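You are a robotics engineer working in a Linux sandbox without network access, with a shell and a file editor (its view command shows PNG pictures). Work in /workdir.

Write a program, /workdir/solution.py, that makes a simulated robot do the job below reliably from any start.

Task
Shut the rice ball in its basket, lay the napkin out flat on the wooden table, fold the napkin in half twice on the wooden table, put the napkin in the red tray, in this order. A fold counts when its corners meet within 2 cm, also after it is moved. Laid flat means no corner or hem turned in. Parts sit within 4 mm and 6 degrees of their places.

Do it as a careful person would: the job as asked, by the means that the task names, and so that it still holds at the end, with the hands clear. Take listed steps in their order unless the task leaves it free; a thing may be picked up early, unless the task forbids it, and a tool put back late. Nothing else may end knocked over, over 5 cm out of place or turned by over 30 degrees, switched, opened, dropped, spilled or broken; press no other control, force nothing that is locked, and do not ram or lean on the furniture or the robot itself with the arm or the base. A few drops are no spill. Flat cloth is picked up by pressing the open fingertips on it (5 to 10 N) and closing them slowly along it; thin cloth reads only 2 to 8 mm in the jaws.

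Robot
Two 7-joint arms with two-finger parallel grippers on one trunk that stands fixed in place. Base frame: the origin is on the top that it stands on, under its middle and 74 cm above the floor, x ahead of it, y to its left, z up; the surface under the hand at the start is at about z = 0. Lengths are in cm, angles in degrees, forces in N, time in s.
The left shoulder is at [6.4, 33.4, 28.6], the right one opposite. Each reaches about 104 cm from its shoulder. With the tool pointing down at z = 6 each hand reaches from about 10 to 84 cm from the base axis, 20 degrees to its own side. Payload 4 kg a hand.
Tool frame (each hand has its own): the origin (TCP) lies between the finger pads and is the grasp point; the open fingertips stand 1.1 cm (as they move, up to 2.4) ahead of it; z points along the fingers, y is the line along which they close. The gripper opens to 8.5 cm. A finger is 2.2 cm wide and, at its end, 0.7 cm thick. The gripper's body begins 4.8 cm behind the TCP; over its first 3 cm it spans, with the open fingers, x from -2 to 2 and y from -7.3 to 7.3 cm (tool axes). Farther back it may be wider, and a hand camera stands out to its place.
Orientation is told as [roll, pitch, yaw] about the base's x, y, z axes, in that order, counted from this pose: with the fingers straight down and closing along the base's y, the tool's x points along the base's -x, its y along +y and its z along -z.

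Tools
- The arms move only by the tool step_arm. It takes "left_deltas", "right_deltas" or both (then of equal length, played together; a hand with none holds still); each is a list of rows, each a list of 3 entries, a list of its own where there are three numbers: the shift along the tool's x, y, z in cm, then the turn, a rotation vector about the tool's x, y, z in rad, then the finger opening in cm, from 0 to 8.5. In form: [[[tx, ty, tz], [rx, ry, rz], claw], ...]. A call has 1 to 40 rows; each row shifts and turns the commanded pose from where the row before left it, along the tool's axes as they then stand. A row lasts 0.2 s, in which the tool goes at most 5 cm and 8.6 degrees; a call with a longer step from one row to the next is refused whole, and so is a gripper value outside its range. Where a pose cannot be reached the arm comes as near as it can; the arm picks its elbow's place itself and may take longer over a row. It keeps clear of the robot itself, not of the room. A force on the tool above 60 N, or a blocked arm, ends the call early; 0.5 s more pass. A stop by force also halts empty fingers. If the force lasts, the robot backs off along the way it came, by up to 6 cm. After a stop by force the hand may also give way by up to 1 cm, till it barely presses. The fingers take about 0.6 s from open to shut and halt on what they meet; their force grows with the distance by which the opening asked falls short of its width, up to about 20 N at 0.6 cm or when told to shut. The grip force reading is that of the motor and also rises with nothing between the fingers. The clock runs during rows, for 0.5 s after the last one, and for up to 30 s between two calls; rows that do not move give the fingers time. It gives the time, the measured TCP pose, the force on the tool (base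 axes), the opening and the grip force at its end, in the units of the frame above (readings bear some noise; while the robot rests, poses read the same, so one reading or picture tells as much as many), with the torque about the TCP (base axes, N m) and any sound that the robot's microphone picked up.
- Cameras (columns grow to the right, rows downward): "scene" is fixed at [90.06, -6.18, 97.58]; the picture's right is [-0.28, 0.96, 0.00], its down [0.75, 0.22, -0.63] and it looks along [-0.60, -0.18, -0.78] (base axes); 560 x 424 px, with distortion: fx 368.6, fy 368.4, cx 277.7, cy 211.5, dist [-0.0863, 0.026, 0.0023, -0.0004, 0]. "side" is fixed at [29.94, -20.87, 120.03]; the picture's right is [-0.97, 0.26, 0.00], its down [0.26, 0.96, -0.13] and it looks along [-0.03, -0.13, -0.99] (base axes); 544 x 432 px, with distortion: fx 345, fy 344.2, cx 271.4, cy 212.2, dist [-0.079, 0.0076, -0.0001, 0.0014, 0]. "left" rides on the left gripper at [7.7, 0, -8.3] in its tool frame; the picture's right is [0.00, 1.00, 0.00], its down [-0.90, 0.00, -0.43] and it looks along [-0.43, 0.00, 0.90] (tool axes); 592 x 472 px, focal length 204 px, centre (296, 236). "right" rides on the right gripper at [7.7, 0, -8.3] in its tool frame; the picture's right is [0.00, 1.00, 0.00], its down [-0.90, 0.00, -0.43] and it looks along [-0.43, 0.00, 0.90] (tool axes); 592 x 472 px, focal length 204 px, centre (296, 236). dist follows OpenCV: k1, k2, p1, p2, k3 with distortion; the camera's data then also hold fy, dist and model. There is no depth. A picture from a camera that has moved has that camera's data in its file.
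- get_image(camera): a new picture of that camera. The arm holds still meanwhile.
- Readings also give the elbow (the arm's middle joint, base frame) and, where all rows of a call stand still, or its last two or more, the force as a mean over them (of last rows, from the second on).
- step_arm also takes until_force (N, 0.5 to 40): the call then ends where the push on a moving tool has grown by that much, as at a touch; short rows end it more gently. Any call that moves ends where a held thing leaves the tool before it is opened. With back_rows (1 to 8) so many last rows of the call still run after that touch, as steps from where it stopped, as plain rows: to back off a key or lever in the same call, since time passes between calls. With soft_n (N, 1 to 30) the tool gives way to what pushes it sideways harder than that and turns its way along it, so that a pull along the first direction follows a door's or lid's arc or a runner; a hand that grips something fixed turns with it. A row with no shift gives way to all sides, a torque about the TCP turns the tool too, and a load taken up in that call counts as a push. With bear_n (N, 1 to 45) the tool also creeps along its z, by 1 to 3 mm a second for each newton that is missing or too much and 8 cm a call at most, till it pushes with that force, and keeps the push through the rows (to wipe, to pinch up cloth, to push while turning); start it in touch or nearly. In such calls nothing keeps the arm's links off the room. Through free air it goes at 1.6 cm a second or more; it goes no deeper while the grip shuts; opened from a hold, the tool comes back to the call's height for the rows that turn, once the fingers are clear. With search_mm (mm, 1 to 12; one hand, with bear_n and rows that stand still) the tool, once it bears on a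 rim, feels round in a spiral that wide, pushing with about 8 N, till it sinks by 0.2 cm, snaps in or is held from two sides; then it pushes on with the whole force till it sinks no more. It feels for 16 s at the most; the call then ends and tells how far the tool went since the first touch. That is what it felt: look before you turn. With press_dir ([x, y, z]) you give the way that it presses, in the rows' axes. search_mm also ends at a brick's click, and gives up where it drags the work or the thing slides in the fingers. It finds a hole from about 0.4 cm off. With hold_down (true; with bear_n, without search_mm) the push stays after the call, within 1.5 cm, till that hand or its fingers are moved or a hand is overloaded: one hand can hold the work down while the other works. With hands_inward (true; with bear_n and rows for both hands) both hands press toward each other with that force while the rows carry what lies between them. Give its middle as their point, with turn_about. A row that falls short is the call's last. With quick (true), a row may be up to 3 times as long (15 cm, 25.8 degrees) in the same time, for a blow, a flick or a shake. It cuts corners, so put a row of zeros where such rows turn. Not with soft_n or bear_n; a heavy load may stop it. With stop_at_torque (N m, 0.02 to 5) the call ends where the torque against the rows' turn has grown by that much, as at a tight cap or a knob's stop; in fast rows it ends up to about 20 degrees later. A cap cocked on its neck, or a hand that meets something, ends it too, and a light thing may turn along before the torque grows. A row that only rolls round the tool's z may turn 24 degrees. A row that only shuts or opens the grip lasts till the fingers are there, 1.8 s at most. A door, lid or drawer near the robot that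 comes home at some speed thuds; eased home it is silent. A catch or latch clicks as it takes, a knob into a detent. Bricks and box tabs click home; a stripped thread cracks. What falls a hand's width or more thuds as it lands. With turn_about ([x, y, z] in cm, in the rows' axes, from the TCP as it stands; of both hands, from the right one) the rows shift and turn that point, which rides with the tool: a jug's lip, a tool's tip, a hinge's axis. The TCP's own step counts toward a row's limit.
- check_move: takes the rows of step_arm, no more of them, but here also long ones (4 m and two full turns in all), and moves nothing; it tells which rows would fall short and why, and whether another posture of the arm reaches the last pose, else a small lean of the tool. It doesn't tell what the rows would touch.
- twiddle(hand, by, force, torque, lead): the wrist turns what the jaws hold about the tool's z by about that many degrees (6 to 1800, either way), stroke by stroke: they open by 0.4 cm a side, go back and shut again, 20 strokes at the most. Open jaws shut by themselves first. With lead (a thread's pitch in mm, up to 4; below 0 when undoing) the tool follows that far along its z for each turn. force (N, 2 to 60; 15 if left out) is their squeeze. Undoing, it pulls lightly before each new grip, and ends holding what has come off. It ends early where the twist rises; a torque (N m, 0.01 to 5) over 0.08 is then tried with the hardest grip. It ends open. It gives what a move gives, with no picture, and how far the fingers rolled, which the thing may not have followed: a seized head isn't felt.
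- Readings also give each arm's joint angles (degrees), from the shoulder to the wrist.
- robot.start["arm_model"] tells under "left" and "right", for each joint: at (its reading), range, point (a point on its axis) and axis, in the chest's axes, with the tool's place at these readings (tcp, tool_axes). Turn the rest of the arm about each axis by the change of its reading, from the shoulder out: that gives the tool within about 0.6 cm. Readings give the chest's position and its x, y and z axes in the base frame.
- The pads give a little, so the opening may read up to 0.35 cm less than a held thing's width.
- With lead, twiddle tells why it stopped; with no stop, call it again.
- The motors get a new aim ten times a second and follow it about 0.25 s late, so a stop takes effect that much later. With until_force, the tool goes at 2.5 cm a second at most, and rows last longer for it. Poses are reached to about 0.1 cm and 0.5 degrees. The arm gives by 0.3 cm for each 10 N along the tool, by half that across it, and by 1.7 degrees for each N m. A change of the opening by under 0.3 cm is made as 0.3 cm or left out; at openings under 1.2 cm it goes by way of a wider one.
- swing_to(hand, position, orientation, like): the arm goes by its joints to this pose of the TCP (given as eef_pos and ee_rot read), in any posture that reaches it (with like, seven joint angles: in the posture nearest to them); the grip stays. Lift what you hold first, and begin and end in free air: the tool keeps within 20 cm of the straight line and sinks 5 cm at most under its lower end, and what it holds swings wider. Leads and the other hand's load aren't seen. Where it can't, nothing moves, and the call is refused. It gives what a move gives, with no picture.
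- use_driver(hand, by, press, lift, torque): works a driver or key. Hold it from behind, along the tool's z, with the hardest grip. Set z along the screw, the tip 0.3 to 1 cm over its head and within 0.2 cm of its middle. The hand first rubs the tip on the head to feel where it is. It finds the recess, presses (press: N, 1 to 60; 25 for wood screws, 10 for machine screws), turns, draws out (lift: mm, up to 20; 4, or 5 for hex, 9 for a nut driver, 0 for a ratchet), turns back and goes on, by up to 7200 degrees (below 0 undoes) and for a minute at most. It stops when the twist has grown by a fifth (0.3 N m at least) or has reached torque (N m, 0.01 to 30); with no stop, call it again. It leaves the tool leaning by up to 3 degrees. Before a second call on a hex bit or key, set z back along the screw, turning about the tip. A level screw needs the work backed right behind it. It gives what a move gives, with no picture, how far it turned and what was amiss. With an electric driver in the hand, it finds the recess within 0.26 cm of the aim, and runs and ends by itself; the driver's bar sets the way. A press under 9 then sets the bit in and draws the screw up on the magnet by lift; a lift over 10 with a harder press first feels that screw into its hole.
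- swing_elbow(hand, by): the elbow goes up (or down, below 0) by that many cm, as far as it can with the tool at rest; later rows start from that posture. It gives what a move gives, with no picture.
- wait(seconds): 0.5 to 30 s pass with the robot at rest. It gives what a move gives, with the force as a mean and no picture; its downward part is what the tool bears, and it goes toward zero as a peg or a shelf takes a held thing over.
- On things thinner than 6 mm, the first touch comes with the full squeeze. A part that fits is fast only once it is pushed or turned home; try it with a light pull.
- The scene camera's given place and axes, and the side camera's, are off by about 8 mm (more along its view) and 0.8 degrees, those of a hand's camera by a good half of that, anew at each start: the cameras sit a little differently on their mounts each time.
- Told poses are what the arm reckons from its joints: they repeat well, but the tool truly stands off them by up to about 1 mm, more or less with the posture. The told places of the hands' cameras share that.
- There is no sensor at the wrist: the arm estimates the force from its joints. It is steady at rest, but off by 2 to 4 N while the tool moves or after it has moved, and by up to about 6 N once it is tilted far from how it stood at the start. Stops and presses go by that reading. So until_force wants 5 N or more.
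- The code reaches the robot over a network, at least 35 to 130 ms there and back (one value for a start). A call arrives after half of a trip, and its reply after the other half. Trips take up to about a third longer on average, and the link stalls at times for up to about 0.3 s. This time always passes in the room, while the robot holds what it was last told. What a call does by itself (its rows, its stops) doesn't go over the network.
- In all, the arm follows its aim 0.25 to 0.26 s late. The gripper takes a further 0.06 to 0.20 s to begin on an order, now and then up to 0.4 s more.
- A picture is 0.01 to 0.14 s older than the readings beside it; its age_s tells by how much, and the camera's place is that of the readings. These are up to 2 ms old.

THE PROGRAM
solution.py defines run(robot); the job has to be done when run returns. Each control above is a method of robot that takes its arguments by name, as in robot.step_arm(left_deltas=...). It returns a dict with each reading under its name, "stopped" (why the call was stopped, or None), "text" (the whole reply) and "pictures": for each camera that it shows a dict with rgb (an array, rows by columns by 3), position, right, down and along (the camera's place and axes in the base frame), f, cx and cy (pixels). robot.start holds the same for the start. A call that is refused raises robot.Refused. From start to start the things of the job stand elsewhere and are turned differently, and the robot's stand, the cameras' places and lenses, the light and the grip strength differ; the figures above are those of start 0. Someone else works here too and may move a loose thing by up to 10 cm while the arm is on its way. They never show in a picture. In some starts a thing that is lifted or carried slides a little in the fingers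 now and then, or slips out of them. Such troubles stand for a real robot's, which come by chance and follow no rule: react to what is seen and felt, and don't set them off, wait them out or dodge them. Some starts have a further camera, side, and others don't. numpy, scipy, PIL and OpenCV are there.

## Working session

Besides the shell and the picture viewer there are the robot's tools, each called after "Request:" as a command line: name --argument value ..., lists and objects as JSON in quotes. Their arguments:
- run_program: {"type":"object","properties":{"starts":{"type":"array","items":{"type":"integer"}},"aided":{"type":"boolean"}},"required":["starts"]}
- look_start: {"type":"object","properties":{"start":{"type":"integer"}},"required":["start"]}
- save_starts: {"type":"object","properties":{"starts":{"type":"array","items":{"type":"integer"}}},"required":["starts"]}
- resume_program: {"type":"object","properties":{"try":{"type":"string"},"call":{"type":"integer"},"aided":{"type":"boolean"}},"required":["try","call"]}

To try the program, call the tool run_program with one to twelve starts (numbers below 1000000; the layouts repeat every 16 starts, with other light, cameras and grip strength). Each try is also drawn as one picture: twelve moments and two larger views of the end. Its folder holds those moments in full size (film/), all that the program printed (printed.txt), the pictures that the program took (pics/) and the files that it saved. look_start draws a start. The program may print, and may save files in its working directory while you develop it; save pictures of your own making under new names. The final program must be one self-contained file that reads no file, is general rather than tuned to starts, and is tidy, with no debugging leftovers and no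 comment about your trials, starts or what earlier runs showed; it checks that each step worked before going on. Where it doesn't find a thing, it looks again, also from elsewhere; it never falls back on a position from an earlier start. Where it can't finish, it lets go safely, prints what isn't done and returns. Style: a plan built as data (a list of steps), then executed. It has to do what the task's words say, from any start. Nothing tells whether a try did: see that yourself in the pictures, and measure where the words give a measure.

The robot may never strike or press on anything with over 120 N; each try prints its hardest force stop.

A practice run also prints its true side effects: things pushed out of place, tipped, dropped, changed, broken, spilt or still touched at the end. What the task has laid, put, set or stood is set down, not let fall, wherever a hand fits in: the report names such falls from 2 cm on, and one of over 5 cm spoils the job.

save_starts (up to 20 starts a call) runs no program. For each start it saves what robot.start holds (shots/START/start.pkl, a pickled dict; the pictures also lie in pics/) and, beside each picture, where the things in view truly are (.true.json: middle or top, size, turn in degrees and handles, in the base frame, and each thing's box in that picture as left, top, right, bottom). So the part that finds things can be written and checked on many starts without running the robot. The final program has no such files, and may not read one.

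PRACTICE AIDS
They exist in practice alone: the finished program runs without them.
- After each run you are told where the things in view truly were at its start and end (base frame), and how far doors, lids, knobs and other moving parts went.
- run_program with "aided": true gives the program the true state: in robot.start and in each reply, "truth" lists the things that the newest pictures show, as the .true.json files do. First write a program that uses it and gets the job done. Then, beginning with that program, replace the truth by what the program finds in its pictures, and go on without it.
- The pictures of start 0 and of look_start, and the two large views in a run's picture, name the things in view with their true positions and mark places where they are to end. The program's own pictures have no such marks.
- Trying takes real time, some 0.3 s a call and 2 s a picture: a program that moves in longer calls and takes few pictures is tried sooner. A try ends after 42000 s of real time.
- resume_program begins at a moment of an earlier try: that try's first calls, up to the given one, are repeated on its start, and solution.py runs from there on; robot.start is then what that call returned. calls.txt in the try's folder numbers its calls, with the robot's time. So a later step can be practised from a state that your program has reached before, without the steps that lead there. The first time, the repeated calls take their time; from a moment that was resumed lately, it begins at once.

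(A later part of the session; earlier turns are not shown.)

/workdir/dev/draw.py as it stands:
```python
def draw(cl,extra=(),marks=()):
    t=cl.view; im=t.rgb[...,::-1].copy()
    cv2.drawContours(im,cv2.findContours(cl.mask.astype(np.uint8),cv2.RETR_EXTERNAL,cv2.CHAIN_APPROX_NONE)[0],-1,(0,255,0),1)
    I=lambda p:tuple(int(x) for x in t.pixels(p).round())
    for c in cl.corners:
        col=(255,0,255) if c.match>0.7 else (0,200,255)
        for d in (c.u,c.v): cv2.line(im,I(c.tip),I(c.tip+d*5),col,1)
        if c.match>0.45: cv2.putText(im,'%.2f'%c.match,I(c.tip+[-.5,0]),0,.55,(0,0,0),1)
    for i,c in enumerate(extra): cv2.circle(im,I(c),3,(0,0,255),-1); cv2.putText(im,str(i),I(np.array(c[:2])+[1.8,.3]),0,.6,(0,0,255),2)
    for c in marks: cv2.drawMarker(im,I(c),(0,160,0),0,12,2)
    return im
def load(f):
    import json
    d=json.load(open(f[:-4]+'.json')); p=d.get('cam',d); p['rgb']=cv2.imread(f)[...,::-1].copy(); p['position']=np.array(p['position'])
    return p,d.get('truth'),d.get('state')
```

```bash
cd /workdir && cat src/30_views* src/35_cloth_view* src/36_weave_view*
```

```text
# ---------------------------------------------------------------- pictures

def camera_axes(picture):
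    return np.array([picture["right"], picture["down"], picture["along"]], float)


def project(picture, points):
    """Pixels of points in the base frame."""
    q = (np.asarray(points, float) - picture["position"]) @ camera_axes(picture).T
    depth = np.maximum(q[..., 2], 1e-3)
    x, y = q[..., 0] / depth, q[..., 1] / depth
    if "dist" in picture:
        k1, k2, p1, p2, k3 = picture["dist"]
        r2 = np.minimum(x * x + y * y, 2.0)
        k = 1 + r2 * (k1 + r2 * (k2 + r2 * k3))
        x, y = (x * k + 2 * p1 * x * y + p2 * (r2 + 2 * x * x),
                y * k + p1 * (r2 + 2 * y * y) + 2 * p2 * x * y)
    return np.stack([picture["f"] * x + picture["cx"],
                     picture.get("fy", picture["f"]) * y + picture["cy"]], -1)


def remounted(picture, shift):
    """The picture with its camera shifted in the camera's own axes."""
    return dict(picture, position=picture["position"] + shift @ camera_axes(picture))


def mount_error(picture, at, gap):
    """How far a hand camera truly stands off its told place, in its own axes.

    It is read from the dark shapes of the wide open fingertips in front of bare wood.
    """
    left, top = int(picture["cx"]) - 120, int(picture["cy"]) + 10
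    light = cv2.resize(picture["rgb"][top:top + 70, left:left + 240].mean(-1), None, fx=4, fy=4,
                       interpolation=cv2.INTER_CUBIC)
    parts = cv2.connectedComponents((light < 0.7 * np.median(light[:, 320:640])).astype(np.uint8))[1]
    columns, rows = [], []
    for foot, inner in ((parts[-1, :300], np.max), (parts[-1, -300:], np.min)):
        if not foot.any():
            return None
        down, across = np.nonzero(parts == np.bincount(foot[foot > 0]).argmax())
        columns.append((inner(across) / 4 + left - picture["cx"]) / picture["f"])
        rows.append((down.min() / 4 + top - picture["cy"]) / picture["f"])
    if not 0.55 < columns[1] - columns[0] < 0.85 or abs(rows[1] - rows[0]) > 0.015:
        return None
    far, near = (at.p + FINGERTIP_EDGES @ at.axes.T - picture["position"]) @ camera_axes(picture).T
    ahead = far[2] - gap / (columns[1] - columns[0])
    return np.array([far[0] - np.mean(columns) * (far[2] - ahead), near[1] - np.mean(rows) * (near[2] - ahead), ahead])


def behind_gripper(picture, pixels):
    """Whether the hand's own fingers or body cover these pixels of its camera."""
    out = abs(pixels[..., 0] - picture["cx"]) / picture["f"] - picture["gap"] / 24.6
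    down = (pixels[..., 1] - picture["cy"]) / picture["f"] - 0.05 - 0.007 * picture["gap"]
    return (down > 0.35) | ((down > 0.0) & (out > -0.05 - 0.2 * down) & (out < 0.18 + 1.5 * down))


def sample(image, pixels):
    pixels = np.asarray(pixels, np.float32)
    flat = pixels.reshape(-1, pixels.shape[-2], 2) if pixels.ndim > 2 else pixels.reshape(1, -1, 2)
    values = cv2.remap(image, flat[..., 0], flat[..., 1], cv2.INTER_LINEAR, borderMode=cv2.BORDER_REPLICATE)
    return values.reshape(pixels.shape[:-1] + image.shape[2:])


class TopView:
    """A picture redrawn as seen from straight above, for what lies at one height."""

    def __init__(self, picture, centre, half, z=0.1, step=0.1):
        self.picture, self.step = picture, step
        self.origin = np.asarray(centre, float)[:2] - half
        rows, columns = np.mgrid[0:int(2 * half / step), 0:int(2 * half / step)]
        self.grid = self.origin + np.stack([rows, columns], -1) * step
        pixels = project(picture, np.dstack([self.grid, np.full(rows.shape, z)])).astype(np.float32)
        height, width = picture["rgb"].shape[:2]
        self.seen = ((pixels > 0) & (pixels < [width - 1, height - 1])).all(-1) & ~behind_gripper(picture, pixels)
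        self.rgb = cv2.remap(picture["rgb"], pixels[..., 0], pixels[..., 1], cv2.INTER_CUBIC,
                             borderMode=cv2.BORDER_REPLICATE)
        smooth = cv2.GaussianBlur(self.rgb.astype(np.float32), (0, 0), 1.0) + 6.0
        self.light = smooth.mean(-1)
        self.warmth = np.log(smooth[..., 0] / smooth[..., 2])
        self.redness = np.log(smooth[..., 0] / smooth[..., 1])

    def place(self, pixels):
        return self.origin + np.asarray(pixels, float)[..., ::-1] * self.step

    def pixels(self, places):
        return ((np.asarray(places, float)[..., :2] - self.origin) / self.step)[..., ::-1]

    def at(self, image, places):
        return sample(image.astype(np.float32), self.pixels(places))

    def morph(self, mask, operation, radius):
        disc = cv2.getStructuringElement(cv2.MORPH_ELLIPSE, (2 * max(1, round(radius / self.step)) + 1,) * 2)
        return cv2.morphologyEx(mask.astype(np.uint8), operation, disc) > 0

    def distance_from(self, mask):
        return cv2.distanceTransform((~mask).astype(np.uint8), cv2.DIST_L2, 5) * self.step

    def band(self, inner, outer):
        """A kernel that averages over a ring, and the angle of each of its cells."""
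        reach = int(outer / self.step) + 1
        x, y = np.mgrid[-reach:reach + 1, -reach:reach + 1] * self.step
        weight = np.clip(np.minimum(np.hypot(x, y) - inner, outer - np.hypot(x, y)) / self.step + 0.5, 0, 1)
        return weight / weight.sum(), np.arctan2(y, x)

    def mean(self, image, inner, outer):
        return cv2.filter2D(image.astype(np.float32), -1, self.band(inner, outer)[0])

    def roundness(self, inner, outer):
        """From -1 to 1, how well the edges in a ring around each place run along that ring."""
        slopes = np.array([np.gradient(layer, self.step) for layer in (np.log(self.light), self.warmth)])
        xx, yy, xy = ((slopes[:, i] * slopes[:, k]).sum(0) for i, k in ((0, 0), (1, 1), (0, 1)))
        weight, angle = self.band(inner, outer)
        power = (xx + yy + 0.05) / np.maximum(self.seen, 1e-6)
        return (cv2.filter2D((xx - yy) / power, -1, weight * np.cos(2 * angle))
                + cv2.filter2D(2 * xy / power, -1, weight * np.sin(2 * angle)))

    def peak(self, score, least):
        """The middle of the highest hill of the score, if it is that high."""
        if score.max() < least:
            return None
        top = self.grid.reshape(-1, 2)[score.argmax()]
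        weight = np.maximum(score - 0.8 * score.max(), 0) * (np.linalg.norm(self.grid - top, axis=-1) < 0.8)
        return (self.grid * weight[..., None]).sum((0, 1)) / weight.sum()

    def outline(self, mask):
        """The border of the mask's largest part, anticlockwise, a point every millimetre."""
        contours = cv2.findContours(mask.astype(np.uint8), cv2.RETR_EXTERNAL, cv2.CHAIN_APPROX_NONE)[0]
        points = self.place(max(contours, key=cv2.contourArea)[:, 0])
        if cross(points, np.roll(points, -1, 0)).sum() < 0:
            points = points[::-1]
        points = gaussian_filter1d(points, 1.5, axis=0, mode="wrap")
        points = np.vstack([points, points[:1]])
        run = np.r_[0.0, np.cumsum(np.linalg.norm(np.diff(points, axis=0), axis=1))]
        marks = np.arange(0.0, run[-1], 0.1)
        return np.c_[np.interp(marks, run, points[:, 0]), np.interp(marks, run, points[:, 1])]


def filled_part(mask, weights):
    """The connected part of the mask that holds most of the weights, holes filled."""
    count, labels = cv2.connectedComponents(mask.astype(np.uint8))
    part = np.zeros(mask.shape, np.uint8)
    if count > 1:
        best = 1 + np.argmax(np.bincount(labels.ravel(), weights.ravel(), count)[1:])
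        contours = cv2.findContours((labels == best).astype(np.uint8), cv2.RETR_EXTERNAL, cv2.CHAIN_APPROX_NONE)[0]
        cv2.drawContours(part, contours, -1, 1, -1)
    return part > 0


def fit_line(points):
    """A point on the line through the points, and its direction from first to last."""
    middle = points.mean(0)
    way = np.linalg.svd(points - middle, full_matrices=False)[2][0]
    return middle, way if way @ (points[-1] - points[0]) > 0 else -way


# ---------------------------------------------------------------- seeing the napkin

NAPKIN = 35.0            # side of the napkin
CHECK = NAPKIN / 20      # side of one of its checks

# u and v run along the two edges; match tells how well the checks fit a true corner that lies
# flat, and blue which of the two edges has a blue stripe along it.
Corner = namedtuple("Corner", "tip u v match blue")


class Cloth:
    """The napkin as one top view shows it."""

    def __init__(self, view, mask):
        self.view, self.mask = view, mask
        self.outline = view.outline(mask)
        self.area = mask.sum() * view.step ** 2
        self.middle = view.grid[mask].mean(0)
        self.depth = view.distance_from(~mask)
        self.corners = sorted(self.find_corners(), key=lambda c: -c.match)

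    @classmethod
    def find(cls, view, allowed, least, glossy):
        """The blue checks and the pale ones among them, told by their colour from the wood and from gleams on the tray."""
        usable = view.seen & allowed
        lit = usable & (view.light > 45)
        if lit.sum() < 500:
            return None
        wood = np.percentile(view.warmth[lit], 85)
        blue = view.morph(usable & (view.warmth < wood - 0.95) & (view.rgb[..., 2] > 45), cv2.MORPH_OPEN, 0.2)
        if blue.sum() * view.step ** 2 < least / 5:
            return None
        away = view.distance_from(blue)
        core = view.morph(blue, cv2.MORPH_CLOSE, 2.0)
        white = np.percentile(view.warmth[core], 85)
        around = (lit & (away > 3.5) & (away < 8.0) & (abs(view.warmth - wood) < 0.3)).astype(np.float32)
        window = (int(20 / view.step),) * 2
        local = (cv2.blur(view.warmth * around, window) + 1e-3 * wood) / (cv2.blur(around, window) + 1e-3)
        bright = view.light > 0.3 * np.percentile(view.light[core], 85)
        pale = usable & (view.warmth < (white + local) / 2) & (away < 3.2) & (bright | core)
        pale &= ~glossy | (view.redness < np.percentile(view.redness[core], 85) + 0.06)
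        mask = filled_part(view.morph(pale, cv2.MORPH_OPEN, 0.2), blue)
        return cls(view, mask) if mask.sum() * view.step ** 2 > least else None

    def inside(self, places):
        """How far inside the outline the places lie."""
        return self.view.at(self.depth, places)

    def weave(self, tip, u, v, size=5.2):
        """How well the checks fit those of a corner at tip, and which edges are blue."""
        a, b = np.meshgrid(*[np.arange(0.3, size, 0.2)] * 2, indexing="ij")
        seen = -self.view.at(self.view.warmth, tip + a[..., None] * u + b[..., None] * v)
        seen = unit(seen - seen.mean())
        fits = []
        for blue in ((0, 0), (0, 1), (1, 0), (1, 1)):
            p, q = (b // CHECK + blue[0]) % 2, (a // CHECK + blue[1]) % 2
            model = 0.25 * (p + q) + 0.5 * p * q
            fits.append((float((unit(model - model.mean()) * seen).sum()), blue))
        return max(fits)

    def find_corners(self):
        line, count = self.outline, len(self.outline)
        ahead, behind = np.roll(line, -25, 0) - line, line - np.roll(line, 25, 0)
        turn = np.degrees(np.arctan2(cross(behind, ahead), (behind * ahead).sum(1)))
        for i in np.flatnonzero((turn > 45) & (turn == maximum_filter1d(turn, 31, mode="wrap"))):
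            a, u = fit_line(line[(i + np.arange(6, 50)) % count])
            b, v = fit_line(line[(i - np.arange(6, 50)) % count])
            angle = np.degrees(np.arctan2(cross(u, v), u @ v))
            if 25 < angle < 140:
                tip = a + u * cross(b - a, v) / cross(u, v)
                tip = tip if dist(tip, line[i]) < 1.0 else line[i]
                match, blue = self.weave(tip, u, v)
                yield Corner(tip, u, v, match - max(0.0, abs(angle - 90) - 28) / 100, blue)

    def quad(self):
        """The four points of the outline that span the most, anticlockwise."""
        points = self.outline[::2]
        hull = points[np.sort(cv2.convexHull(points.astype(np.float32), returnPoints=False)[:, 0])]
        across = hull[None] - hull[:, None]
        sides = cross(across[:, :, None], across[:, None, :])
        i, k = np.unravel_index(np.argmax(sides.max(2) - sides.min(2)), sides.shape[:2])
        return hull[[i, sides[i, k].argmin(), k, sides[i, k].argmax()]]

    def ends(self):
        """The rear and the front pair of those four points, the left one of each first."""
        corners = sorted(self.quad(), key=lambda p: p[0])
        return [np.array(sorted(pair, key=lambda p: -p[1])) for pair in (corners[:2], corners[2:])]

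    def corner_at(self, point, within=1.5):
        near = [c for c in self.corners if dist(c.tip, point) < within]
        return near[0] if near else None


class Weave:
    """The lattice of blue checks on the napkin's top layer; it maps the table to the cloth and back.

    Cloth coordinates are in cm, the first running roughly along x and the second along y.
    """

    def __init__(self, cloth):
        self.cloth = cloth
        view = cloth.view
        blue = (view.warmth < np.mean(np.percentile(view.warmth[cloth.mask], [10, 50]))) & cloth.mask
        _, _, stats, middles = cv2.connectedComponentsWithStats(view.morph(blue, cv2.MORPH_OPEN, 0.3).astype(np.uint8))
        size = stats[:, cv2.CC_STAT_AREA] * (view.step / CHECK) ** 2
        self.places, self.marks = self.chain(view.place(middles[(size > 0.4) & (size < 1.5)]))

    @staticmethod
    def chain(spots):
        """Numbers the spots from the middle outward, each by its step from a neighbour."""
        steps = (spots[:, None] - spots[None]).reshape(-1, 2) @ [1.0, 1.0j]
        steps = steps[abs(abs(steps) - 2 * CHECK) < 0.5]
        if len(steps) < 8:
            return np.zeros((0, 2)), np.zeros((0, 2))
        first = toward(np.degrees(np.angle((steps ** 4).sum())) / 4)
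        frame = 2 * CHECK * np.array([first, left_of(first)])
        found = {(0, 0): int(np.linalg.norm(spots - spots.mean(0), axis=1).argmin())}
        queue = [(0, 0)]
        for i, k in queue:
            for step in ((1, 0), (0, 1), (-1, 0), (0, -1)):
                cell = (i + step[0], k + step[1])
                off = np.linalg.norm(spots - spots[found[i, k]] - step @ frame, axis=1)
                if cell not in found and off.min() < 0.9 and off.argmin() not in found.values():
                    found[cell] = int(off.argmin())
                    queue.append(cell)
        return spots[list(found.values())], 2 * CHECK * np.array(list(found), float)

    @staticmethod
    def carry(points, source, target):
        """Maps points by the affine map that fits the pairs nearest to each."""
        offset = source[None] - np.atleast_2d(points)[:, None]
        far = (offset ** 2).sum(-1)
        weight = np.exp((far.min(1, keepdims=True) - far) / 18.0) + 1e-4
        design = np.concatenate([np.ones(far.shape + (1,)), offset], -1)
        weighted = (design * weight[..., None]).transpose(0, 2, 1)
        fit = np.linalg.solve(weighted @ design + 1e-6 * np.eye(3), weighted @ target)
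        return fit[:, 0].reshape(np.shape(points))

    def on_table(self, marks):
        return self.carry(marks, self.marks, self.places)

    def on_cloth(self, places):
        return self.carry(places, self.places, self.marks)

    @property
    def whole(self):
        """Whether every row and every column of blue checks shows."""
        return len(self.marks) >= 85 and np.allclose(np.ptp(self.marks, axis=0), NAPKIN - 2 * CHECK)

    @property
    def middle(self):
        """The napkin's middle in cloth coordinates; it lies half a check off the middle of the blue ones."""
        checks = (self.marks.min(0) + self.marks.max(0)) / 2
        seen = np.percentile(self.on_cloth(self.cloth.outline[::3]), [10, 90], axis=0).mean(0)
        return checks - np.where(checks > seen, 1, -1) * CHECK / 2

    def shortfall(self, place):
        """By how much the outline falls short of the napkin's corner that is nearest to the place."""
        middle = self.middle
        way = unit(np.sign(self.on_cloth(place) - middle))
        return NAPKIN / 2 ** 0.5 - ((self.on_cloth(self.cloth.outline) - middle) @ way).max()

    def spread_out(self):
        """Whether all of the napkin shows: the blue checks, and every corner and hem around them."""
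        if not self.whole:
            return False
        border = abs(self.on_cloth(self.cloth.outline) - self.middle)
        hems = border[border.min(1) < NAPKIN / 2 - 2.5].max(1)
        log('   SHORT', np.array([self.shortfall(c) for c in self.cloth.quad()]), NAPKIN / 2 - hems.min())  #DEV
        return max(map(self.shortfall, self.cloth.quad())) < 0.9 and hems.min() > NAPKIN / 2 - 0.9

    def middle_line(self, inset):
        """The rear and the front end of the line between two rows of checks that halves the napkin."""
        outline = self.on_cloth(self.cloth.outline[::3])
        across = (np.round(np.percentile(outline[:, 1], [8, 92]).mean() / CHECK - 0.5) + 0.5) * CHECK
        along = outline[abs(outline[:, 1] - across) < 2.5, 0]
        return self.on_table(np.array([[along.min() + inset, across], [along.max() - inset, across]]))


def crease_offset(picture, at, nearest):
    """The step from the jaws' middle to the border between two rows of checks.

    The checks are read on both sides of the jaws, from nearest outward, so that it
    works over the flat cloth and on a ridge that has been pinched up alike.
    """
    view = TopView(picture, at.tips, 7.0, step=0.05)
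    across = unit(at.axes[:2, 1])
    strip = at.tips[:2] - np.outer(np.arange(0.0, 1.2, 0.1), toward(at.yaw))
    waves = 1.0
    for side in (1, -1):
        steps = side * (nearest + np.arange(0.025, 2 * CHECK, 0.05))
        shade = view.at(view.warmth, strip[:, None] + np.outer(steps, across)).mean(0)
        waves = waves * (shade @ np.exp(1j * np.pi * steps / CHECK))
    return across * np.angle(-waves) * CHECK / (2 * np.pi)
```

```bash
cd /workdir && cat dev/hooks.py dev/full.py dev/from.py dev/bv.sh dev/build.sh; echo ------; cat dev/t22.py; echo -----; cat dev/t24.py
```

```text
# ---- dev overlay
import time as _time, json as _json, builtins as _b
_LOG=open('log.txt','a')
def log(*a):
    _LOG.write(' '.join(str(np.round(x,1).tolist()) if isinstance(x,np.ndarray) else ('%.2f'%x if isinstance(x,float) else str(x)) for x in a).replace(', ',',')+'\n'); _LOG.flush()
TRUTH={}
class Spy:
    def __init__(s,r):
        s.r=r; s.Refused=r.Refused; s.start=s.last=r.start; s.n=0; s.t0=_time.time(); s.keep(r.start)
    def keep(s,o):
        for x in o.get('truth') or []: TRUTH[x['name']]=x
    def __getattr__(s,name):
        f=getattr(s.r,name)
        def call(**kw):
            s.n+=1
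            try: o=f(**kw)
            except s.Refused as e:
                log('#%d'%s.n,name,'REFUSED',str(e)[:200]); raise
            s.keep(o)
            if name=='get_image':
                p=o['pictures'][kw['camera']]
                cv2.imwrite('p%03d_%s.png'%(s.n,kw['camera']),p['rgb'][...,::-1])
                _json.dump({'cam':{k:(v.tolist() if isinstance(v,np.ndarray) else v) for k,v in p.items() if k!='rgb'},'truth':TRUTH,'state':{k:v for k,v in getattr(s,'last',s.start).items() if k.startswith(('left_','right_'))}},open('p%03d_%s.json'%(s.n,kw['camera']),'w'))
                log('#%d'%s.n,'pic',kw['camera'])
            elif name!='check_move':
                s.last=o
                hs=[h for h in HANDS if h+'_deltas' in kw or kw.get('hand')==h]
                extra=[l for l in o['text'].split('\n') if not l.startswith(('left_','right_','chest','time_s','left joints','right joints'))]
                log('#%d t=%.1f %s'%(s.n,o['time_s'],name[:5]),*['%s %s %s g%.2f/%.0f F%s el%s j7=%.0f'%(h[0].upper(),np.round(o[h+'_eef_pos'],1).tolist(),np.round(o[h+'_ee_rot']).astype(int).tolist(),o[h+'_finger_gap'],o[h+'_grasp_force'],np.round(o[h+'_force']).astype(int).tolist(),np.round(o[h+'_elbow']).astype(int).tolist(),o[h+'_joint angles'][6]) for h in hs],'!! '+' / '.join(extra)[:260] if extra else '')
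            return o
        return call
def nap(tag=''):
    n=TRUTH.get('napkin')
    if n: log('   NAP',tag,n['own_corners'],n['lies_open'],'top',n['top_z'])
def own(): return np.array(TRUTH['napkin']['own_corners'],float) if 'napkin' in TRUTH else np.zeros((4,3))
LAY=[[42.8, -52.2], [45.5, -45.8], [43.6, -55.7], [45.6, -49.8], [45.1, -48.1], [50.1, -52.0], [46.8, -57.5], [46.9, -50.3], [43.1, -49.0], [47.6, -50.3], [46.6, -53.7], [43.1, -51.7], [50.1, -47.3], [44.1, -49.5], [44.6, -47.0], [50.4, -50.7]]
def layout():
    return int(np.argmin(np.linalg.norm(np.array(LAY)-TRUTH['rice basket']['centre'][:2],axis=1)))
def mismatch(tag):
    if 'napkin' in TRUTH:
        oc=own(); log('   MISS',tag,sorted(round(dist(oc[i],oc[j]),1) for i in range(4) for j in range(i)),'top',TRUTH['napkin']['top_z'],'open',TRUTH['napkin']['lies_open'])
SHOWN=[0]
def show(cl):
    SHOWN[0]+=1; nap('v%02d'%SHOWN[0])
    if cl is not None: cv2.imwrite('v%02d.png'%SHOWN[0],draw(cl,own() if 'napkin' in TRUTH else np.zeros((0,3))))
def resumed(robot):
    robot=Spy(robot); job=Job(robot); T=TRUTH; job.rig.picture('scene'); tb=T['wooden table']['top']
    job.table=Table(tb[0]+39.85,tb[1]+69.5); job.tray=job.tray_home=Tray(np.array(T['red tray']['centre'][:2]),wrap(T['red tray']['yaw'],90))
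    job.rig.mounts={h:np.array(m) for h,m in MOUNTS[layout()].items()}; job.places['napkin']=C()
    return job
def stack(tag):
    if 'napkin' not in TRUTH: return
    c=own(); m=np.median(c[:,:2],0)
    log('   ST',tag,'%.1f/%.1f'%(max(dist(a,b) for a in c for b in c),max(dist(a[:2],b[:2]) for a in c for b in c)),' '.join('(%.1f %.1f|%.1f)'%(*(p[:2]-m),p[2]) for p in c),'o%.2f t%.1f'%(TRUTH['napkin']['lies_open'],TRUTH['napkin']['top_z']))
def truth_of(name): return np.array(TRUTH.get({'rice ball':'sticky rice ball','lid':'woven lid','basket':'rice basket'}[name],{}).get('centre',[0,0])[:2])
def C(): return np.array(TRUTH['napkin']['centre'][:2])
def rel(rig,tag):
    if 'napkin' not in TRUTH: return
    c=own(); out=[]
    for h in HANDS:
        at=rig.pose(h)
        for i in range(4):
            if dist(c[i],at.tips)<7: out.append('%s c%d %s'%(h[0],i,np.round((c[i]-at.tips)@at.axes,1).tolist()))
    log('   MARK rel',tag,*out)
def verdict(job,step,worked):
    if step.act is lay_out and not worked and job.layings>=V.get('most',7): raise Failed('dev: enough layings')
    if step.act in (check_folds,put_in_tray) and V.get('once'): return True
    return worked
def run(robot):
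    job=resumed(robot); job.layings=1; names=[s.name for s in PLAN]; index=[s.act.__name__ for s in PLAN].index(V['first'])
    if V.get('park'): make_room(job)
    if V['first'] in ('slide_to_edge','fold_again'): view_strip(job,C())
    elif V['first'] in ('lay_out','fold_once'): find_napkin(job)
    for _ in range(V.get('steps',8)):
        step=PLAN[index]; worked=step.act(job); log('STEP',step.act.__name__,worked,'call',job.rig.robot.n); log('   MARK STEP',step.act.__name__,worked)
        if step.act.__name__==V.get('last','put_in_tray') or not(worked or V.get('redo')): break
        index=index+1 if worked else names.index(step.back or step.name)
#!/bin/bash
# bv.sh experiment "dict args"
cd /workdir; echo "V=dict($2)" > dev/var.py; dev/build.sh dev/var.py $1
#!/bin/bash
# build.sh [experiment files]: src parts + dev hooks + experiment
cd /workdir; cat src/*.py dev/hooks.py dev/draw.py dev/mnt.py "$@" > solution.py; python3 -m py_compile solution.py && python3 -m pyflakes solution.py 2>/dev/null | head
------
exec(open('/workdir/dev/off.py').read())
f1=lambda v:'(%s)'%' '.join('%.1f'%x for x in v)
def tips(st,h):
    A=Rotation.from_euler('xyz',st[h+'_ee_rot'],degrees=True).as_matrix()@TOOL_DOWN
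    return np.array(st[h+'_eef_pos'])+A[:,2]*SHUT_TIP
def drift(picture,weave,origin,z=0.35):
    marks=origin+np.mgrid[0:4*CHECK:CHECK/6,0:2*CHECK:CHECK/6].reshape(2,-1).T
    rgb=sample(picture['rgb'].astype(np.float32),project(picture,np.c_[weave.on_table(marks),np.full(len(marks),z)]))+6
    blue=np.log(rgb[:,2]/rgb[:,0]); w=(blue-blue.mean())@np.exp(1j*np.pi*marks/CHECK)/len(marks)
    return np.angle(w)*CHECK/np.pi,abs(w).min()
E_=[]
for d in sorted(glob.glob('runs/071_start*')):
    shots=[]; sh=False
    for l,pic,cal in events(d):
        if l.startswith('STEP slide_to_edge True'): P=picture_of(pic,cal); shots=[]
        if 'MARK edge' in l and not shots: edge=float(l.split()[-1])
        if sh and ' pic ' in l: shots.append(picture_of(pic,cal))
        if 'SHOT' in l: sh=True
        if l.startswith('STEP'): sh=False
        if 'ST free' in l and len(shots)==8 and 'fin' not in dir(): pass
        if 'MARK abs' in l and len(shots)==8 and sh: fin=np.array(eval(l.split('abs')[1]))
    p,T,st=P; front=T['wooden table']['top'][0]+39.85+edge
    view=TopView(p,T['napkin']['centre'][:2],25,.35); cloth=Cloth.find(view,view.grid[...,0]<front-.1,60,np.zeros(view.seen.shape,bool))
    w=Weave(cloth); keep=cloth.inside(w.places)>0.65; n=len(w.marks); w.places,w.marks=w.places[keep],w.marks[keep]
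    o=w.on_cloth(cloth.outline[::3]); (ur,vr),(_,vl)=np.percentile(o,[8,92],axis=0)
    snap=(np.round((ur+.25)/CHECK-.5)+.5)*CHECK
    R,F=w.on_table(np.array([[snap,vl],[snap+35,vl]])); Rr,Fr=w.on_table(np.array([[snap,vr],[snap+35,vr]]))
    oc=np.array(T['napkin']['own_corners']); rear=np.argsort(oc[:,0])[:2]; top=[i for i in range(4) if i not in rear]
    dl,al=drift(shots[0][0],w,np.array([snap+4,vl-1.0-2*CHECK])); dr,ar=drift(shots[1][0],w,np.array([snap+4,vr+1.5]))
    mv=(np.array(shots[0][1]['napkin']['own_corners'])[rear]-oc[rear]).mean(0)[:2]
    t=tips(shots[6][2],'left'); ell=F[0]-front
    err=fin[top].mean(0)[:2]-fin[rear].mean(0)[:2]
    pred=t[0]-ell-(R[0]+dl[0]); E_.append((err[0],pred,t[0]-ell-R[0]))
    print(d[-3:],'edge%.2f'%edge,'n%d/%d'%(keep.sum(),n),'p%.1f'%(snap-ur),'R-true',*[f1(np.r_[R-oc[i,:2],oc[i,2]]) for i in rear],'ell %.1f/%.1f'%(ell,Fr[0]-front),'drift',f1(dl),f1(dr),'true',f1(mv),'amp %.2f %.2f'%(al,ar),'err',f1(err),'pred %.1f'%pred,'y %.1f'%(t[1]+HOLD-R[1]-dl[1]))
E_=np.array([e for e in E_ if abs(e[0])<3]); print(E_[:,0].std(),(E_[:,0]-E_[:,1]).mean(),(E_[:,0]-E_[:,1]).std(),(E_[:,0]-E_[:,2]).std())
-----
exec(open('/workdir/dev/off.py').read())
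f1=lambda v:'(%s)'%' '.join('%.1f'%x for x in v)
def tips(st,h):
    A=Rotation.from_euler('xyz',st[h+'_ee_rot'],degrees=True).as_matrix()@TOOL_DOWN
    return np.array(st[h+'_eef_pos'])+A[:,2]*SHUT_TIP
def drift(picture,weave,origin,z=0.35):
    marks=origin+np.mgrid[0:4*CHECK:CHECK/6,0:2*CHECK:CHECK/6].reshape(2,-1).T
    rgb=sample(picture['rgb'].astype(np.float32),project(picture,np.c_[weave.on_table(marks),np.full(len(marks),z)]))+6
    blue=np.log(rgb[:,2]/rgb[:,0]); w=(blue-blue.mean())@np.exp(1j*np.pi*marks/CHECK)/len(marks)
    return np.angle(w)*CHECK/np.pi,abs(w).min()
E_=[]
for d in sorted(glob.glob('runs/071_start*')):
    shots=[]; sh=False
    for l,pic,cal in events(d):
        if l.startswith('STEP slide_to_edge True'): P=picture_of(pic,cal); shots=[]
        if l.startswith('STEP fold_once True'): P0=picture_of(pic,cal)
        if 'MARK edge' in l and not shots: edge=float(l.split()[-1])
        if sh and ' pic ' in l: shots.append(picture_of(pic,cal))
        if 'SHOT' in l: sh=True
        if l.startswith('STEP'): sh=False
        if 'ST free' in l and len(shots)==8 and 'fin' not in dir(): pass
        if 'MARK abs' in l and len(shots)==8 and sh: fin=np.array(eval(l.split('abs')[1]))
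    p,T,st=P; front=T['wooden table']['top'][0]+39.85+edge
    view=TopView(p,T['napkin']['centre'][:2],25,.35); cloth=Cloth.find(view,view.grid[...,0]<front-.1,60,np.zeros(view.seen.shape,bool))
    w=Weave(cloth); keep=cloth.inside(w.places)>0.65; n=len(w.marks); w.places,w.marks=w.places[keep],w.marks[keep]
    o=w.on_cloth(cloth.outline[::3]); (ur,vr),(_,vl)=np.percentile(o,[8,92],axis=0)
    snap=(np.round((ur+.25)/CHECK-.5)+.5)*CHECK
    R,F=w.on_table(np.array([[snap,vl],[snap+35,vl]])); Rr,Fr=w.on_table(np.array([[snap,vr],[snap+35,vr]]))
    oc=np.array(T['napkin']['own_corners']); rear=np.argsort(oc[:,0])[:2]; top=[i for i in range(4) if i not in rear]
    dl,al=drift(shots[0][0],w,np.array([snap+4,vl-1.0-2*CHECK])); dr,ar=drift(shots[1][0],w,np.array([snap+4,vr+1.5]))
    mv=(np.array(shots[0][1]['napkin']['own_corners'])[rear]-oc[rear]).mean(0)[:2]
    t=tips(shots[6][2],'left'); ell=F[0]-front
    err=fin[top].mean(0)[:2]-fin[rear].mean(0)[:2]
    c0=cloth_of(P0[0],P0[1],25.,.2); r0,f0=c0.ends(); Lo=dist(r0[0],f0[0]); c1=cloth_of(p,T,25.,.2); Ro=c1.ends()[0][0]
    e=err[0] if d[-3:]!='164' else .15
    if abs(e)<3: E_.append((e,t[0]-R[0],t[0]-Ro[0],dl[0],ell,Ro[0]+Lo-front,err[1] if d[-3:]!='164' else -.35,t[1]-Ro[1],t[1]-R[1],dl[1],mv[0]))
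E_=np.array(E_); e,tl,to,dl,el,eo,ey,yo,yl,dy,mv=E_.T; print(E_.round(1))
for name,pr in dict(none=0*e,lat=tl,latd=tl-dl,latd_e=tl-dl-el,latd_h=tl-dl-el/2,out=to,outd=to-dl,out_e=to-eo,outd_e=to-dl-eo,outd_h=to-dl-eo/2,outm_e=to-mv-eo,mix=(tl+to)/2-dl-(el+eo)/2).items(): print(name,'%.2f %.2f'%((e-pr).mean(),(e-pr).std()))
for name,pr in dict(none=0*e,yo=yo,yl=yl,yod=yo-dy,yld=yl-dy).items(): print('y',name,'%.2f %.2f'%((ey-pr).mean(),(ey-pr).std()))
```

```bash
cd /workdir && sed -n 1,25p src/32_things_view.py; grep -h "GRIP\|IN z" runs/071_start*/log.txt | cut -c1-150; cat dev/lg.sh dev/sum.sh; ls dev
```

```text
# ---------------------------------------------------------------- seeing the table and what stands on it

BALL_RADIUS, BALL_MIDDLE = 2.65, 2.2
BASKET_RIM, BASKET_FLOOR = 8.0, 3.4
LID_RADIUS, LID_TOP, KNOB_RADIUS, KNOB_TOP = 4.7, 3.8, 1.1, 6.0
LID_SEAT = 4.6           # height of the lid's lower edge when it sits on the basket
BOARD = 1.0              # thickness of the board that things may stand on
TRAY, TRAY_RIM, TRAY_FLOOR = 25.0, 2.0, 0.4
TABLE_LENGTH = 139.0


class Tray(namedtuple("Tray", "middle turn")):
    """Where the tray stands and how it is turned."""

    def covers(self, places, margin=0.0):
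        sides = np.array([toward(self.turn), toward(self.turn + 90.0)])
        return abs((places - self.middle) @ sides.T).max(-1) < TRAY / 2 + margin

    def rim_pose(self, z):
        """The pose that has the middle of its right-hand rim between the jaws."""
        return pose(self.middle - toward(self.turn + 90.0) * (TRAY / 2 - 0.2), z, self.turn + 180.0)


   GRIP 5.00 5.24 7.70
   IN z 9.86 None 7.50
   GRIP 5.00 5.16 7.60
   IN z 9.90 None 7.70
   GRIP 4.85 5.12 9.60
   IN z 9.87 None 10.20
   GRIP 4.85 5.20 8.20
   IN z 9.87 None 8.60
   GRIP 5.00 5.15 8.70
   IN z 9.91 None 9.60
   GRIP 5.00 5.18 7.60
   IN z 9.81 None 7.30
   GRIP 5.00 5.27 7.60
   IN z 9.95 None 7.50
   GRIP 4.70 5.16 8.40
   IN z 9.85 None 8.40
   GRIP 4.40 4.40 6.60
   IN z 9.43 None 6.70
   GRIP 4.85 5.12 11.40
   IN z 9.84 None 11.30
   GRIP 4.85 5.11 9.10
   IN z 9.80 None 9.20
   GRIP 4.85 5.17 9.00
   IN z 9.84 None 8.40
#!/bin/bash
# lg.sh RUN START from to [width]: log lines of calls from..to, without the repeated notes
awk -v a=$3 -v b=$4 '/^#/{n=substr($1,2)+0} n>=a&&n<=b' /workdir/runs/$1_start$2/log.txt | sed -E 's/(hardest press of base,trunk or arm so far: [0-9]+ N|stops so far: [0-9]+,the hardest at [0-9]+ N)( \/ )?//g; s/ !! *$//; s/; the commanded pose.*//; s/ step_//' | grep -v "NAP " | cut -c1-${5:-170}
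#!/bin/bash
# sum.sh run pattern
for d in $(ls -d /workdir/runs/$1_start* | sort -V); do echo -n "${d##*start}: "; grep -E "$2" $d/log.txt | sed -E 's/^ +//; s/array//g' | cut -c1-${3:-70} | tr '\n' '|'; echo; done
arm.py
build.sh
bv.sh
bx.sh
crop.py
draw.py
e1.py
e10.py
e11.py
e12.py
e13.py
e14.py
e15.py
e16.py
e17.py
e18.py
e19.py
e2.py
e20.py
e21.py
e22.py
e23.py
e24.py
e25.py
e26.py
e27.py
e28.py
e29.py
e3.py
e30.py
e31.py
e32.py
e33.py
e4.py
e5.py
e6.py
e7.py
e8.py
e9.py
face.py
fl.sh
from.py
full.py
hooks.py
ik.py
k0.py
k1.py
last.sh
lg.sh
lib2.py
mk.py
mnt.py
mock.py
mounts.py
off.py
old_80_folds.py
own.py
pm.py
seq.py
shots.sh
side.py
st.sh
sum.sh
t1.py
t10.py
t11.py
t12.py
t13.py
t14.py
t15.py
t16.py
t17.py
t18.py
t19.py
t2.py
t20.py
t21.py
t22.py
t23.py
t24.py
t3.py
t4.py
t5.py
t6.py
t7.py
t8.py
t9.py
var.py
vis0.py
x0.py
zs.py
```

```bash
cd /workdir && cat src/70_flatten.py
```

```text
# ---------------------------------------------------------------- laying the napkin out

CORNER_DEPTH = 1.3       # how far inside its tip a corner is taken
HEM_STEP = 9.0           # how far from a corner the crumpled napkin is taken by its hem


def find_napkin(job):
    """Looks at the napkin from straight above it; it is sought all over if need be."""
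    for spot in [job.places["napkin"]] + job.lookouts() if "napkin" in job.places else job.lookouts():
        for _ in range(3):
            spot = np.clip(spot, (12.0, job.table.right + 12.0), (job.table.front - 10.0, 5.0))
            cloth = job.view_cloth(spot, 46.0 if spot[1] > -45.0 else 38.0, 26.0)
            if cloth is None:
                break
            if dist(cloth.middle, spot) < 7.0:
                return cloth
            spot = cloth.middle
        if cloth:
            return cloth
    raise Failed("the napkin is not to be seen")


def take_corners(job, corners, way):
    """Squeezes each corner, given by its tip and the way into the cloth, between the fingertips.

    That draws in the hem, so each hand gives way toward the other as it closes. The hands
    are set so that they can go on to lay the cloth forward (way 1) or backward.
    """
    rig, aims = job.rig, {}
    for hand, (tip, inward) in corners.items():
        spot, yaw, side = tip + inward * CORNER_DEPTH, heading(inward), SIDE[hand]
        if not job.has_room(spot):
            return False
        path = [job.work_place + (ahead, side * NAPKIN / 2) for ahead in (-22.0, 22.0)]
        yaw = rig.pick_yaw(hand, spot, yaw, wrap(-side * (90.0 + 45.0 * way) - yaw), path)
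        aims[hand] = rig.reachable(hand, spot, 0.0, yaw)
    for within in (1.5, 2.5):
        hover(rig, aims, CORNER.opening, 10.0)
        grips = dict(aims)
        for hand, (tip, _) in corners.items():
            cloth = job.cloth_below(hand)
            corner = cloth and cloth.corner_at(tip, within)
            log('   CORNER', hand, tip, corner and (corner.tip - tip) * 10)  #DEV
            if corner:
                grips[hand] = aims[hand].shifted(corner.tip - tip)
            elif cloth is None or np.linalg.norm(cloth.outline - tip, axis=1).min() > 2.0:
                return False
        left, right = ((grips.get(h) or rig.pose(h)).tips[:2] for h in HANDS)
        give = unit(right - left) * 0.75 * (CORNER_DEPTH + FINGER_WIDTH / 2)
        if pinch(rig, grips, CORNER, {"left": give, "right": -give}):
            return True
        let_go(rig, grips)
    return False


def lay_curtain(job, way):
    """Lets the napkin hang from the hem between the hands and lays it down, forward (way 1) or backward.

    Backward, it is drawn up over the table's front edge, which combs out corners that are turned under.
    """
    pair = Pair(job.rig, left=-45.0 * way, right=45.0 * way)
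    end = job.work_place + (way * (NAPKIN / 2 - 1.0), 0.0)
    run = NAPKIN + 4.5 if way > 0 else job.table.front + 5.0 - end[0]
    pair.hang(end - (way * run, 0.0), NAPKIN + 0.5, -90.0, min(pair.width, 28.0))
    pair.tighten(NAPKIN - 1.8)
    if way > 0:
        pair.lay(way, run)
    else:
        pair.follow(way, ((1.0, 28.0), (13.0, 25.0), (26.0, 16.0), (run - 1.5, 2.5), (run, 0.3)))


def corner_grip(cloth, point):
    """The tip and the way into the cloth at a corner of the outline, true or not."""
    corner = cloth.corner_at(point)
    if corner:
        return corner.tip, unit(corner.u + corner.v)
    near = cloth.mask & (np.linalg.norm(cloth.view.grid - point, axis=-1) < 5.0)
    return point, unit(cloth.view.grid[near].mean(0) - point)


def lift_by_hem(job):
    """Takes the napkin by a hem, a little way from its best corner; gives whether that hem is blue, or None."""
    rig, cloth = job.rig, job.cloth
    line, choices = cloth.outline, []
    for corner in cloth.corners:
        at = np.linalg.norm(line - corner.tip, axis=1).argmin()
        for sense, hem, blue in ((1, corner.u, corner.blue[0]), (-1, corner.v, corner.blue[1])):
            middle, along = fit_line(line[(at + sense * (int(10 * HEM_STEP) + np.arange(-25, 25))) % len(line)])
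            straight = (middle - corner.tip) @ hem - 2 * abs(cross(hem, middle - corner.tip)) + 5 * along @ hem
            inward = left_of(along) * sense
            spot = middle + inward * 1.8
            if job.has_room(spot):
                choices.append((60 * corner.match + straight, spot, inward, blue))
    if not choices:
        free = [spot for spot in cloth.view.grid[cloth.depth > 1.5][::20] if job.has_room(spot)]
        if not free:
            raise Failed("the napkin lies where no hand can take it")
        choices = [(0.0, min(free, key=lambda spot: dist(spot, job.work_place)), toward(90.0), 0)]
    _, spot, inward, blue = max(choices, key=lambda choice: choice[0])
    grip = rig.reachable("right", spot, 0.0, rig.pick_yaw("right", spot, heading(inward)))
    log('   Q', spot, 'blue', blue)  #DEV
    hover(rig, {"right": grip}, DEEP.opening, 6.0)
    return blue if pinch(rig, {"right": grip}, DEEP) else None


def trail_napkin(job):
    """Lets the napkin hang from the right hand and trails it over the table; gives where its end should lie."""
    rig, held = job.rig, job.rig.pose("right")
    arm, start = rig.arms["right"], job.work_place + (-3.0, 15.0)
    arc = [arm.base + 28.0 * toward(bearing) for bearing in np.arange(arm.bearing(held.p), 10.0, 35.0)]
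    places = arc or [held.p[:2]]
    yaws = np.linspace(held.yaw, 180.0, len(places) + 1)
    rig.go("right", held.shifted(z=17.0), *[pose(p, 50.0, yaw) for p, yaw in zip(places, yaws)],
           tip_pose(start, 43.0, 180.0), speed=4.5)
    rig.raise_elbow("right")
    nap('hang')  #DEV
    end = max(start[1] - 50.0, -38.0)
    path = ((0.1, 35.0), (0.2, 31.0), (0.55, 26.0), (0.9, 14.0), (1.0, 13.0))
    rig.go("right", *[tip_pose((start[0], start[1] + share * (end - start[1])), height, 180.0) for share, height in path],
           speed=3.0)
    return np.array([start[0], end + 26.0])


def untangle(job):
    """Opens a crumpled napkin.

    Hung from a hem near one corner, its lowest point is the opposite corner. Stretched
    between the two and laid down, it shows a third corner, next to the second one.
    """
    rig = job.rig
    blue = lift_by_hem(job)
    if blue is None:
        return
    trail = trail_napkin(job)
    job.places["napkin"] = trail - (0.0, 10.0)
    cloth = job.cloth_in(job.picture_over("left", trail, 30.0, 90.0), trail, 22.0)
    if cloth is None or not holding(rig, ["right"]):
        return
    held = rig.pose("right").tips[:2]
    far = max(cloth.outline, key=lambda point: dist(point, held))
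    corner = next((c for c in cloth.corners if dist(c.tip, held) > dist(far, held) - 5.0), None)
    way = 1
    if corner and corner.blue[0] != corner.blue[1]:
        hem, other = (corner.u, corner.v) if corner.blue[0] != blue else (corner.v, corner.u)
        way = 1 if hem[0] < other[0] else -1
    log('   A', corner and corner.match, corner and corner.blue, 'way', way)  #DEV
    if not take_corners(job, {"left": corner_grip(cloth, corner.tip if corner else far)}, -way):
        return
    pair, run = Pair(rig, left=0.0), 31.0
    pair.hang(job.work_place + (-way * run / 2, 0.0), 30.0, -90.0, min(pair.width, 36.0))
    pair.tighten(42.0)
    pair.lay(way, run, 1.5)
    let_go(rig, ["right"])
    job.places["napkin"] = job.work_place
    cloth = job.cloth_in(job.picture_over("right", job.work_place - (0.0, 7.0), 38.0), job.work_place, 26.0)
    if cloth is None or not holding(rig, ["left"]):
        return
    held = rig.pose("left").tips[:2]
    free = [c for c in cloth.corners if 22.0 < dist(c.tip, held) < 37.0 and min((held - c.tip) * (way, 1)) > 10.0]
    log('   D', [(round(c.match, 2), c.blue) for c in free])  #DEV
    if free and take_corners(job, {"right": corner_grip(cloth, free[0].tip)}, -way):
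        lay_curtain(job, -way)


def best_hem(job):
    """The side of the outline whose ends look most like true corners, by the hand that is to take each end."""
    cloth, choices = job.cloth, []
    quad, weave = cloth.quad(), Weave(cloth)
    matches = [corner.match if corner else 0.2 for corner in map(cloth.corner_at, quad)]
    if weave.whole:
        matches = [min(max(match, 0.6), 1.2 - 0.6 * weave.shortfall(end)) for match, end in zip(matches, quad)]
    for i in range(4):
        for left, right, combed in ((i, i - 1, False), (i - 1, i, True)):
            length = dist(quad[left], quad[right])
            lengthwise = abs(unit(quad[left] - quad[right])[0])
            free = all(job.has_room(quad[k] + unit(cloth.middle - quad[k]) * CORNER_DEPTH) for k in (left, right))
            if 22.0 < length < NAPKIN + 2.5 and quad[left][1] > quad[right][1] - 12.0 and free:
                worth = 2 * min(matches[left], matches[right]) + matches[left] + matches[right]
                choices.append((worth + 0.15 * min(length, NAPKIN - 0.5) - 0.2 * lengthwise + 0.5 * combed, left, right))
    log('   HEMS', np.array(matches) * 10, quad, choices and max(choices))  #DEV
    return dict(zip(HANDS, quad[list(max(choices)[1:])])) if choices else None


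def lay_again(job, ends):
    """Takes the napkin by the ends of a hem and lays it down anew, so that the rest is brushed out."""
    way = 1 if cross(ends["right"] - ends["left"], job.cloth.middle - ends["left"]) < 0 else -1
    if take_corners(job, {hand: corner_grip(job.cloth, end) for hand, end in ends.items()}, way):
        job.places["napkin"] = job.work_place
        lay_curtain(job, way)


def smooth(job):
    """Draws the open napkin a little way by its front or rear hem, which pulls out ridges and ripples."""
    way = -1 if job.cloth.middle[0] > job.work_place[0] - 1.0 else 1
    left, right = job.cloth.ends()[way > 0]
    ahead = left_of(unit(right - left)) * way
    spots = {"left": left + unit(right - left) * 5.0, "right": right + unit(left - right) * 5.0}
    stroke(job.rig, {hand: spot - 2.8 * ahead for hand, spot in spots.items()}, 3.0 * ahead)


def lies_flat(job):
    cloth = job.cloth
    log('   FLAT? area %.3f' % (cloth.area / NAPKIN ** 2), 'marks', len(Weave(cloth).marks), 'spread', Weave(cloth).spread_out(), TRUTH.get('napkin', {}).get('lies_open'), 'off', cloth.middle - job.work_place)  #DEV
    return cloth.area > 0.96 * NAPKIN ** 2 and Weave(cloth).spread_out()


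def lay_out(job):
    """One more attempt at opening the napkin, by the way that fits how it lies."""
    if job.cloth is None:
        find_napkin(job)
    job.layings += 1
    half_open = job.cloth.area > (0.6 if job.layings % 3 else 0.8) * NAPKIN ** 2
    ends = best_hem(job) if half_open and dist(job.cloth.middle, job.work_place) < 14.0 else None
    if ends:
        lay_again(job, ends)
    else:
        untangle(job)
    drop_cloth(job.rig)
    find_napkin(job)
    lies_flat(job)  #DEV
    for least in (0.9, 0.97):
        if job.cloth.area < least * NAPKIN ** 2 or dist(job.cloth.middle, job.work_place) > 7.0:
            break
        smooth(job)
        find_napkin(job)
        if lies_flat(job):
            return True
    return False
```

```bash
cd /workdir && cat dev/off.py; cat dev/t21.py; python3 dev/t22.py | cut -c1-200
```

```text
"""offline helpers: exec the built solution; iterate logged views"""
import re,glob,json,os,sys
os.chdir('/workdir')
import subprocess
_src=''.join(open(f).read() for f in sorted(glob.glob('src/*.py')))
_src='\n'.join(l for l in _src.split('\n') if not l.rstrip().endswith('#DEV'))
exec(_src); exec(open('dev/draw.py').read())
def events(d):
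    """yields (kind, line, last picture file, mounts)"""
    cal={'left':[],'right':[]}; pic=None
    for l in open(d+'/log.txt'):
        m=re.match(r'   CAL (\w+) (\[.*\])',l)
        if m: cal[m[1]].append(np.array(eval(m[2]))/10)
        m=re.match(r'#(\d+) pic (\w+)',l)
        if m: pic=(d+'/p%03d_%s.png'%(int(m[1]),m[2]),m[2])
        yield l,pic,cal
def picture_of(pic,cal):
    p,truth,st=load(pic[0]); h=pic[1]
    if h in cal:
        p=dict(remounted(p,np.mean(cal[h][-2:],0) if cal[h] else np.zeros(3)),gap=st[h+'_finger_gap'])
    return p,truth,st
def cloth_of(p,truth,half=26.,z=.1,centre=None,tray=True,least=60.):
    tb=truth['wooden table']['top']; table=Table(tb[0]+39.85,tb[1]+69.5)
    view=TopView(p,truth['napkin']['centre'][:2] if centre is None else centre,half,z); al=table.holds(view.grid,-.1)
    for b in ((6.4,33.4),(6.4,-33.4)): al&=np.linalg.norm(view.grid-b,axis=-1)>7
    tr=Tray(np.array(truth['red tray']['centre'][:2]),truth['red tray']['yaw']).covers(view.grid,.7)
    return Cloth.find(view,al&~tr if tray else al,least,tr)
"""t21.py RUN STEPNAME [half]: last right-hand picture before that STEP line, per start"""
exec(open('/workdir/dev/off.py').read())
def shots(run,step):
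    for d in sorted(glob.glob('runs/%s_start*'%run)):
        for l,pic,cal in events(d):
            if l.startswith('STEP '+step) and pic: yield d,pic,picture_of(pic,cal)
if __name__=='__main__':
    tiles=[]; half=float(sys.argv[3]) if len(sys.argv)>3 else 12.
    for d,pic,(p,T,st) in shots(sys.argv[1],sys.argv[2]):
        oc=np.array(T['napkin']['own_corners']); c=np.array(T['napkin']['centre'][:2]); v=TopView(p,c,half,.7,half*2/340); im=v.rgb[...,::-1].copy()
        for i in range(4):
            ray=oc[i]-p['position']; w=p['position']+ray*(0.7-p['position'][2])/ray[2]; cv2.circle(im,tuple(int(x) for x in v.pixels(w)),2,(0,0,255) if 'tray' not in sys.argv[2] else (0,255,0),-1)
        cv2.putText(im,'%s %.1f'%(d[-3:],max(dist(a,b) for a in oc for b in oc)),(5,15),0,.55,(0,0,0),2); tiles.append(im)
    while len(tiles)%4: tiles.append(0*tiles[0])
    cv2.imwrite('v/a.png',np.vstack([np.hstack(tiles[i:i+4]) for i in range(0,len(tiles),4)]))
160 edge0.08 n45/45 p0.1 R-true (-0.4 0.5 2.3) (-0.5 1.0 1.8) ell 3.0/3.3 drift (-0.2 -0.0) (-0.2 -0.7) true (0.1 0.0) amp 0.03 0.07 err (0.2 0.2) pred -2.3 y 0.3
161 edge-0.13 n47/48 p0.2 R-true (0.4 0.1 0.7) (-0.5 0.2 1.7) ell 1.2/2.7 drift (0.1 0.8) (-0.0 0.2) true (0.0 0.0) amp 0.06 0.08 err (1.0 0.1) pred -0.7 y -1.1
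162 edge-0.25 n45/45 p0.2 R-true (-0.3 0.8 1.0) (-1.1 0.7 2.0) ell 2.7/3.1 drift (0.6 0.7) (0.5 -0.2) true (0.2 0.1) amp 0.06 0.07 err (-1.3 -0.5) pred -2.3 y -0.8
163 edge-0.07 n45/45 p0.0 R-true (-0.1 0.6 0.1) (-0.4 0.1 0.1) ell 1.8/2.5 drift (1.1 1.0) (0.6 0.1) true (0.7 0.3) amp 0.06 0.07 err (-0.3 -0.7) pred -1.5 y -1.2
164 edge-0.24 n45/47 p0.1 R-true (-0.4 0.8 0.1) (-0.5 0.4 0.1) ell 2.3/2.9 drift (0.4 0.3) (0.2 -0.3) true (0.0 0.0) amp 0.07 0.06 err (0.6 -1.1) pred -1.4 y -0.8
165 edge-0.15 n45/45 p0.3 R-true (0.3 0.4 0.1) (-0.2 0.3 1.0) ell 2.5/2.5 drift (0.2 0.1) (0.2 -0.3) true (0.0 0.0) amp 0.07 0.07 err (-0.6 -0.1) pred -2.2 y -0.4
166 edge-0.06 n45/45 p-0.1 R-true (-0.2 0.0 0.1) (-0.6 0.3 0.1) ell 1.4/2.9 drift (0.2 1.1) (-0.1 0.3) true (0.0 0.0) amp 0.07 0.06 err (0.1 -0.5) pred -0.4 y -1.3
167 edge-0.01 n45/45 p0.6 R-true (0.6 0.4 0.1) (-0.4 -0.0 0.3) ell 1.2/1.8 drift (1.0 -0.8) (1.6 -0.8) true (1.4 -0.8) amp 0.09 0.06 err (8.2 -2.8) pred -0.8 y 0.7
168 edge0.05 n45/45 p0.4 R-true (0.8 0.3 0.1) (0.6 -0.2 0.2) ell 2.2/2.6 drift (0.5 0.3) (0.9 -0.5) true (0.7 -0.4) amp 0.05 0.06 err (0.8 -0.8) pred -2.1 y -0.4
169 edge0.03 n45/45 p0.1 R-true (0.7 0.1 0.1) (0.4 -0.3 0.8) ell 2.3/2.9 drift (0.8 -0.2) (1.2 -0.2) true (1.0 -0.4) amp 0.07 0.07 err (-1.2 -0.5) pred -2.7 y 0.2
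170 edge-0.32 n46/47 p0.0 R-true (-0.1 0.0 0.7) (-0.3 0.4 0.1) ell 1.6/3.1 drift (-0.0 0.3) (0.2 -0.8) true (0.0 -0.1) amp 0.07 0.04 err (0.0 0.1) pred -0.9 y -0.4
171 edge-0.09 n45/47 p0.3 R-true (0.3 0.5 0.1) (-0.3 0.3 1.2) ell 2.5/2.4 drift (0.2 0.1) (0.2 -0.4) true (0.0 0.0) amp 0.07 0.06 err (-0.4 -0.7) pred -1.9 y -0.3
0.7221982054352419 1.5650680153681913 0.6606769830803305 0.8004012690968276
```

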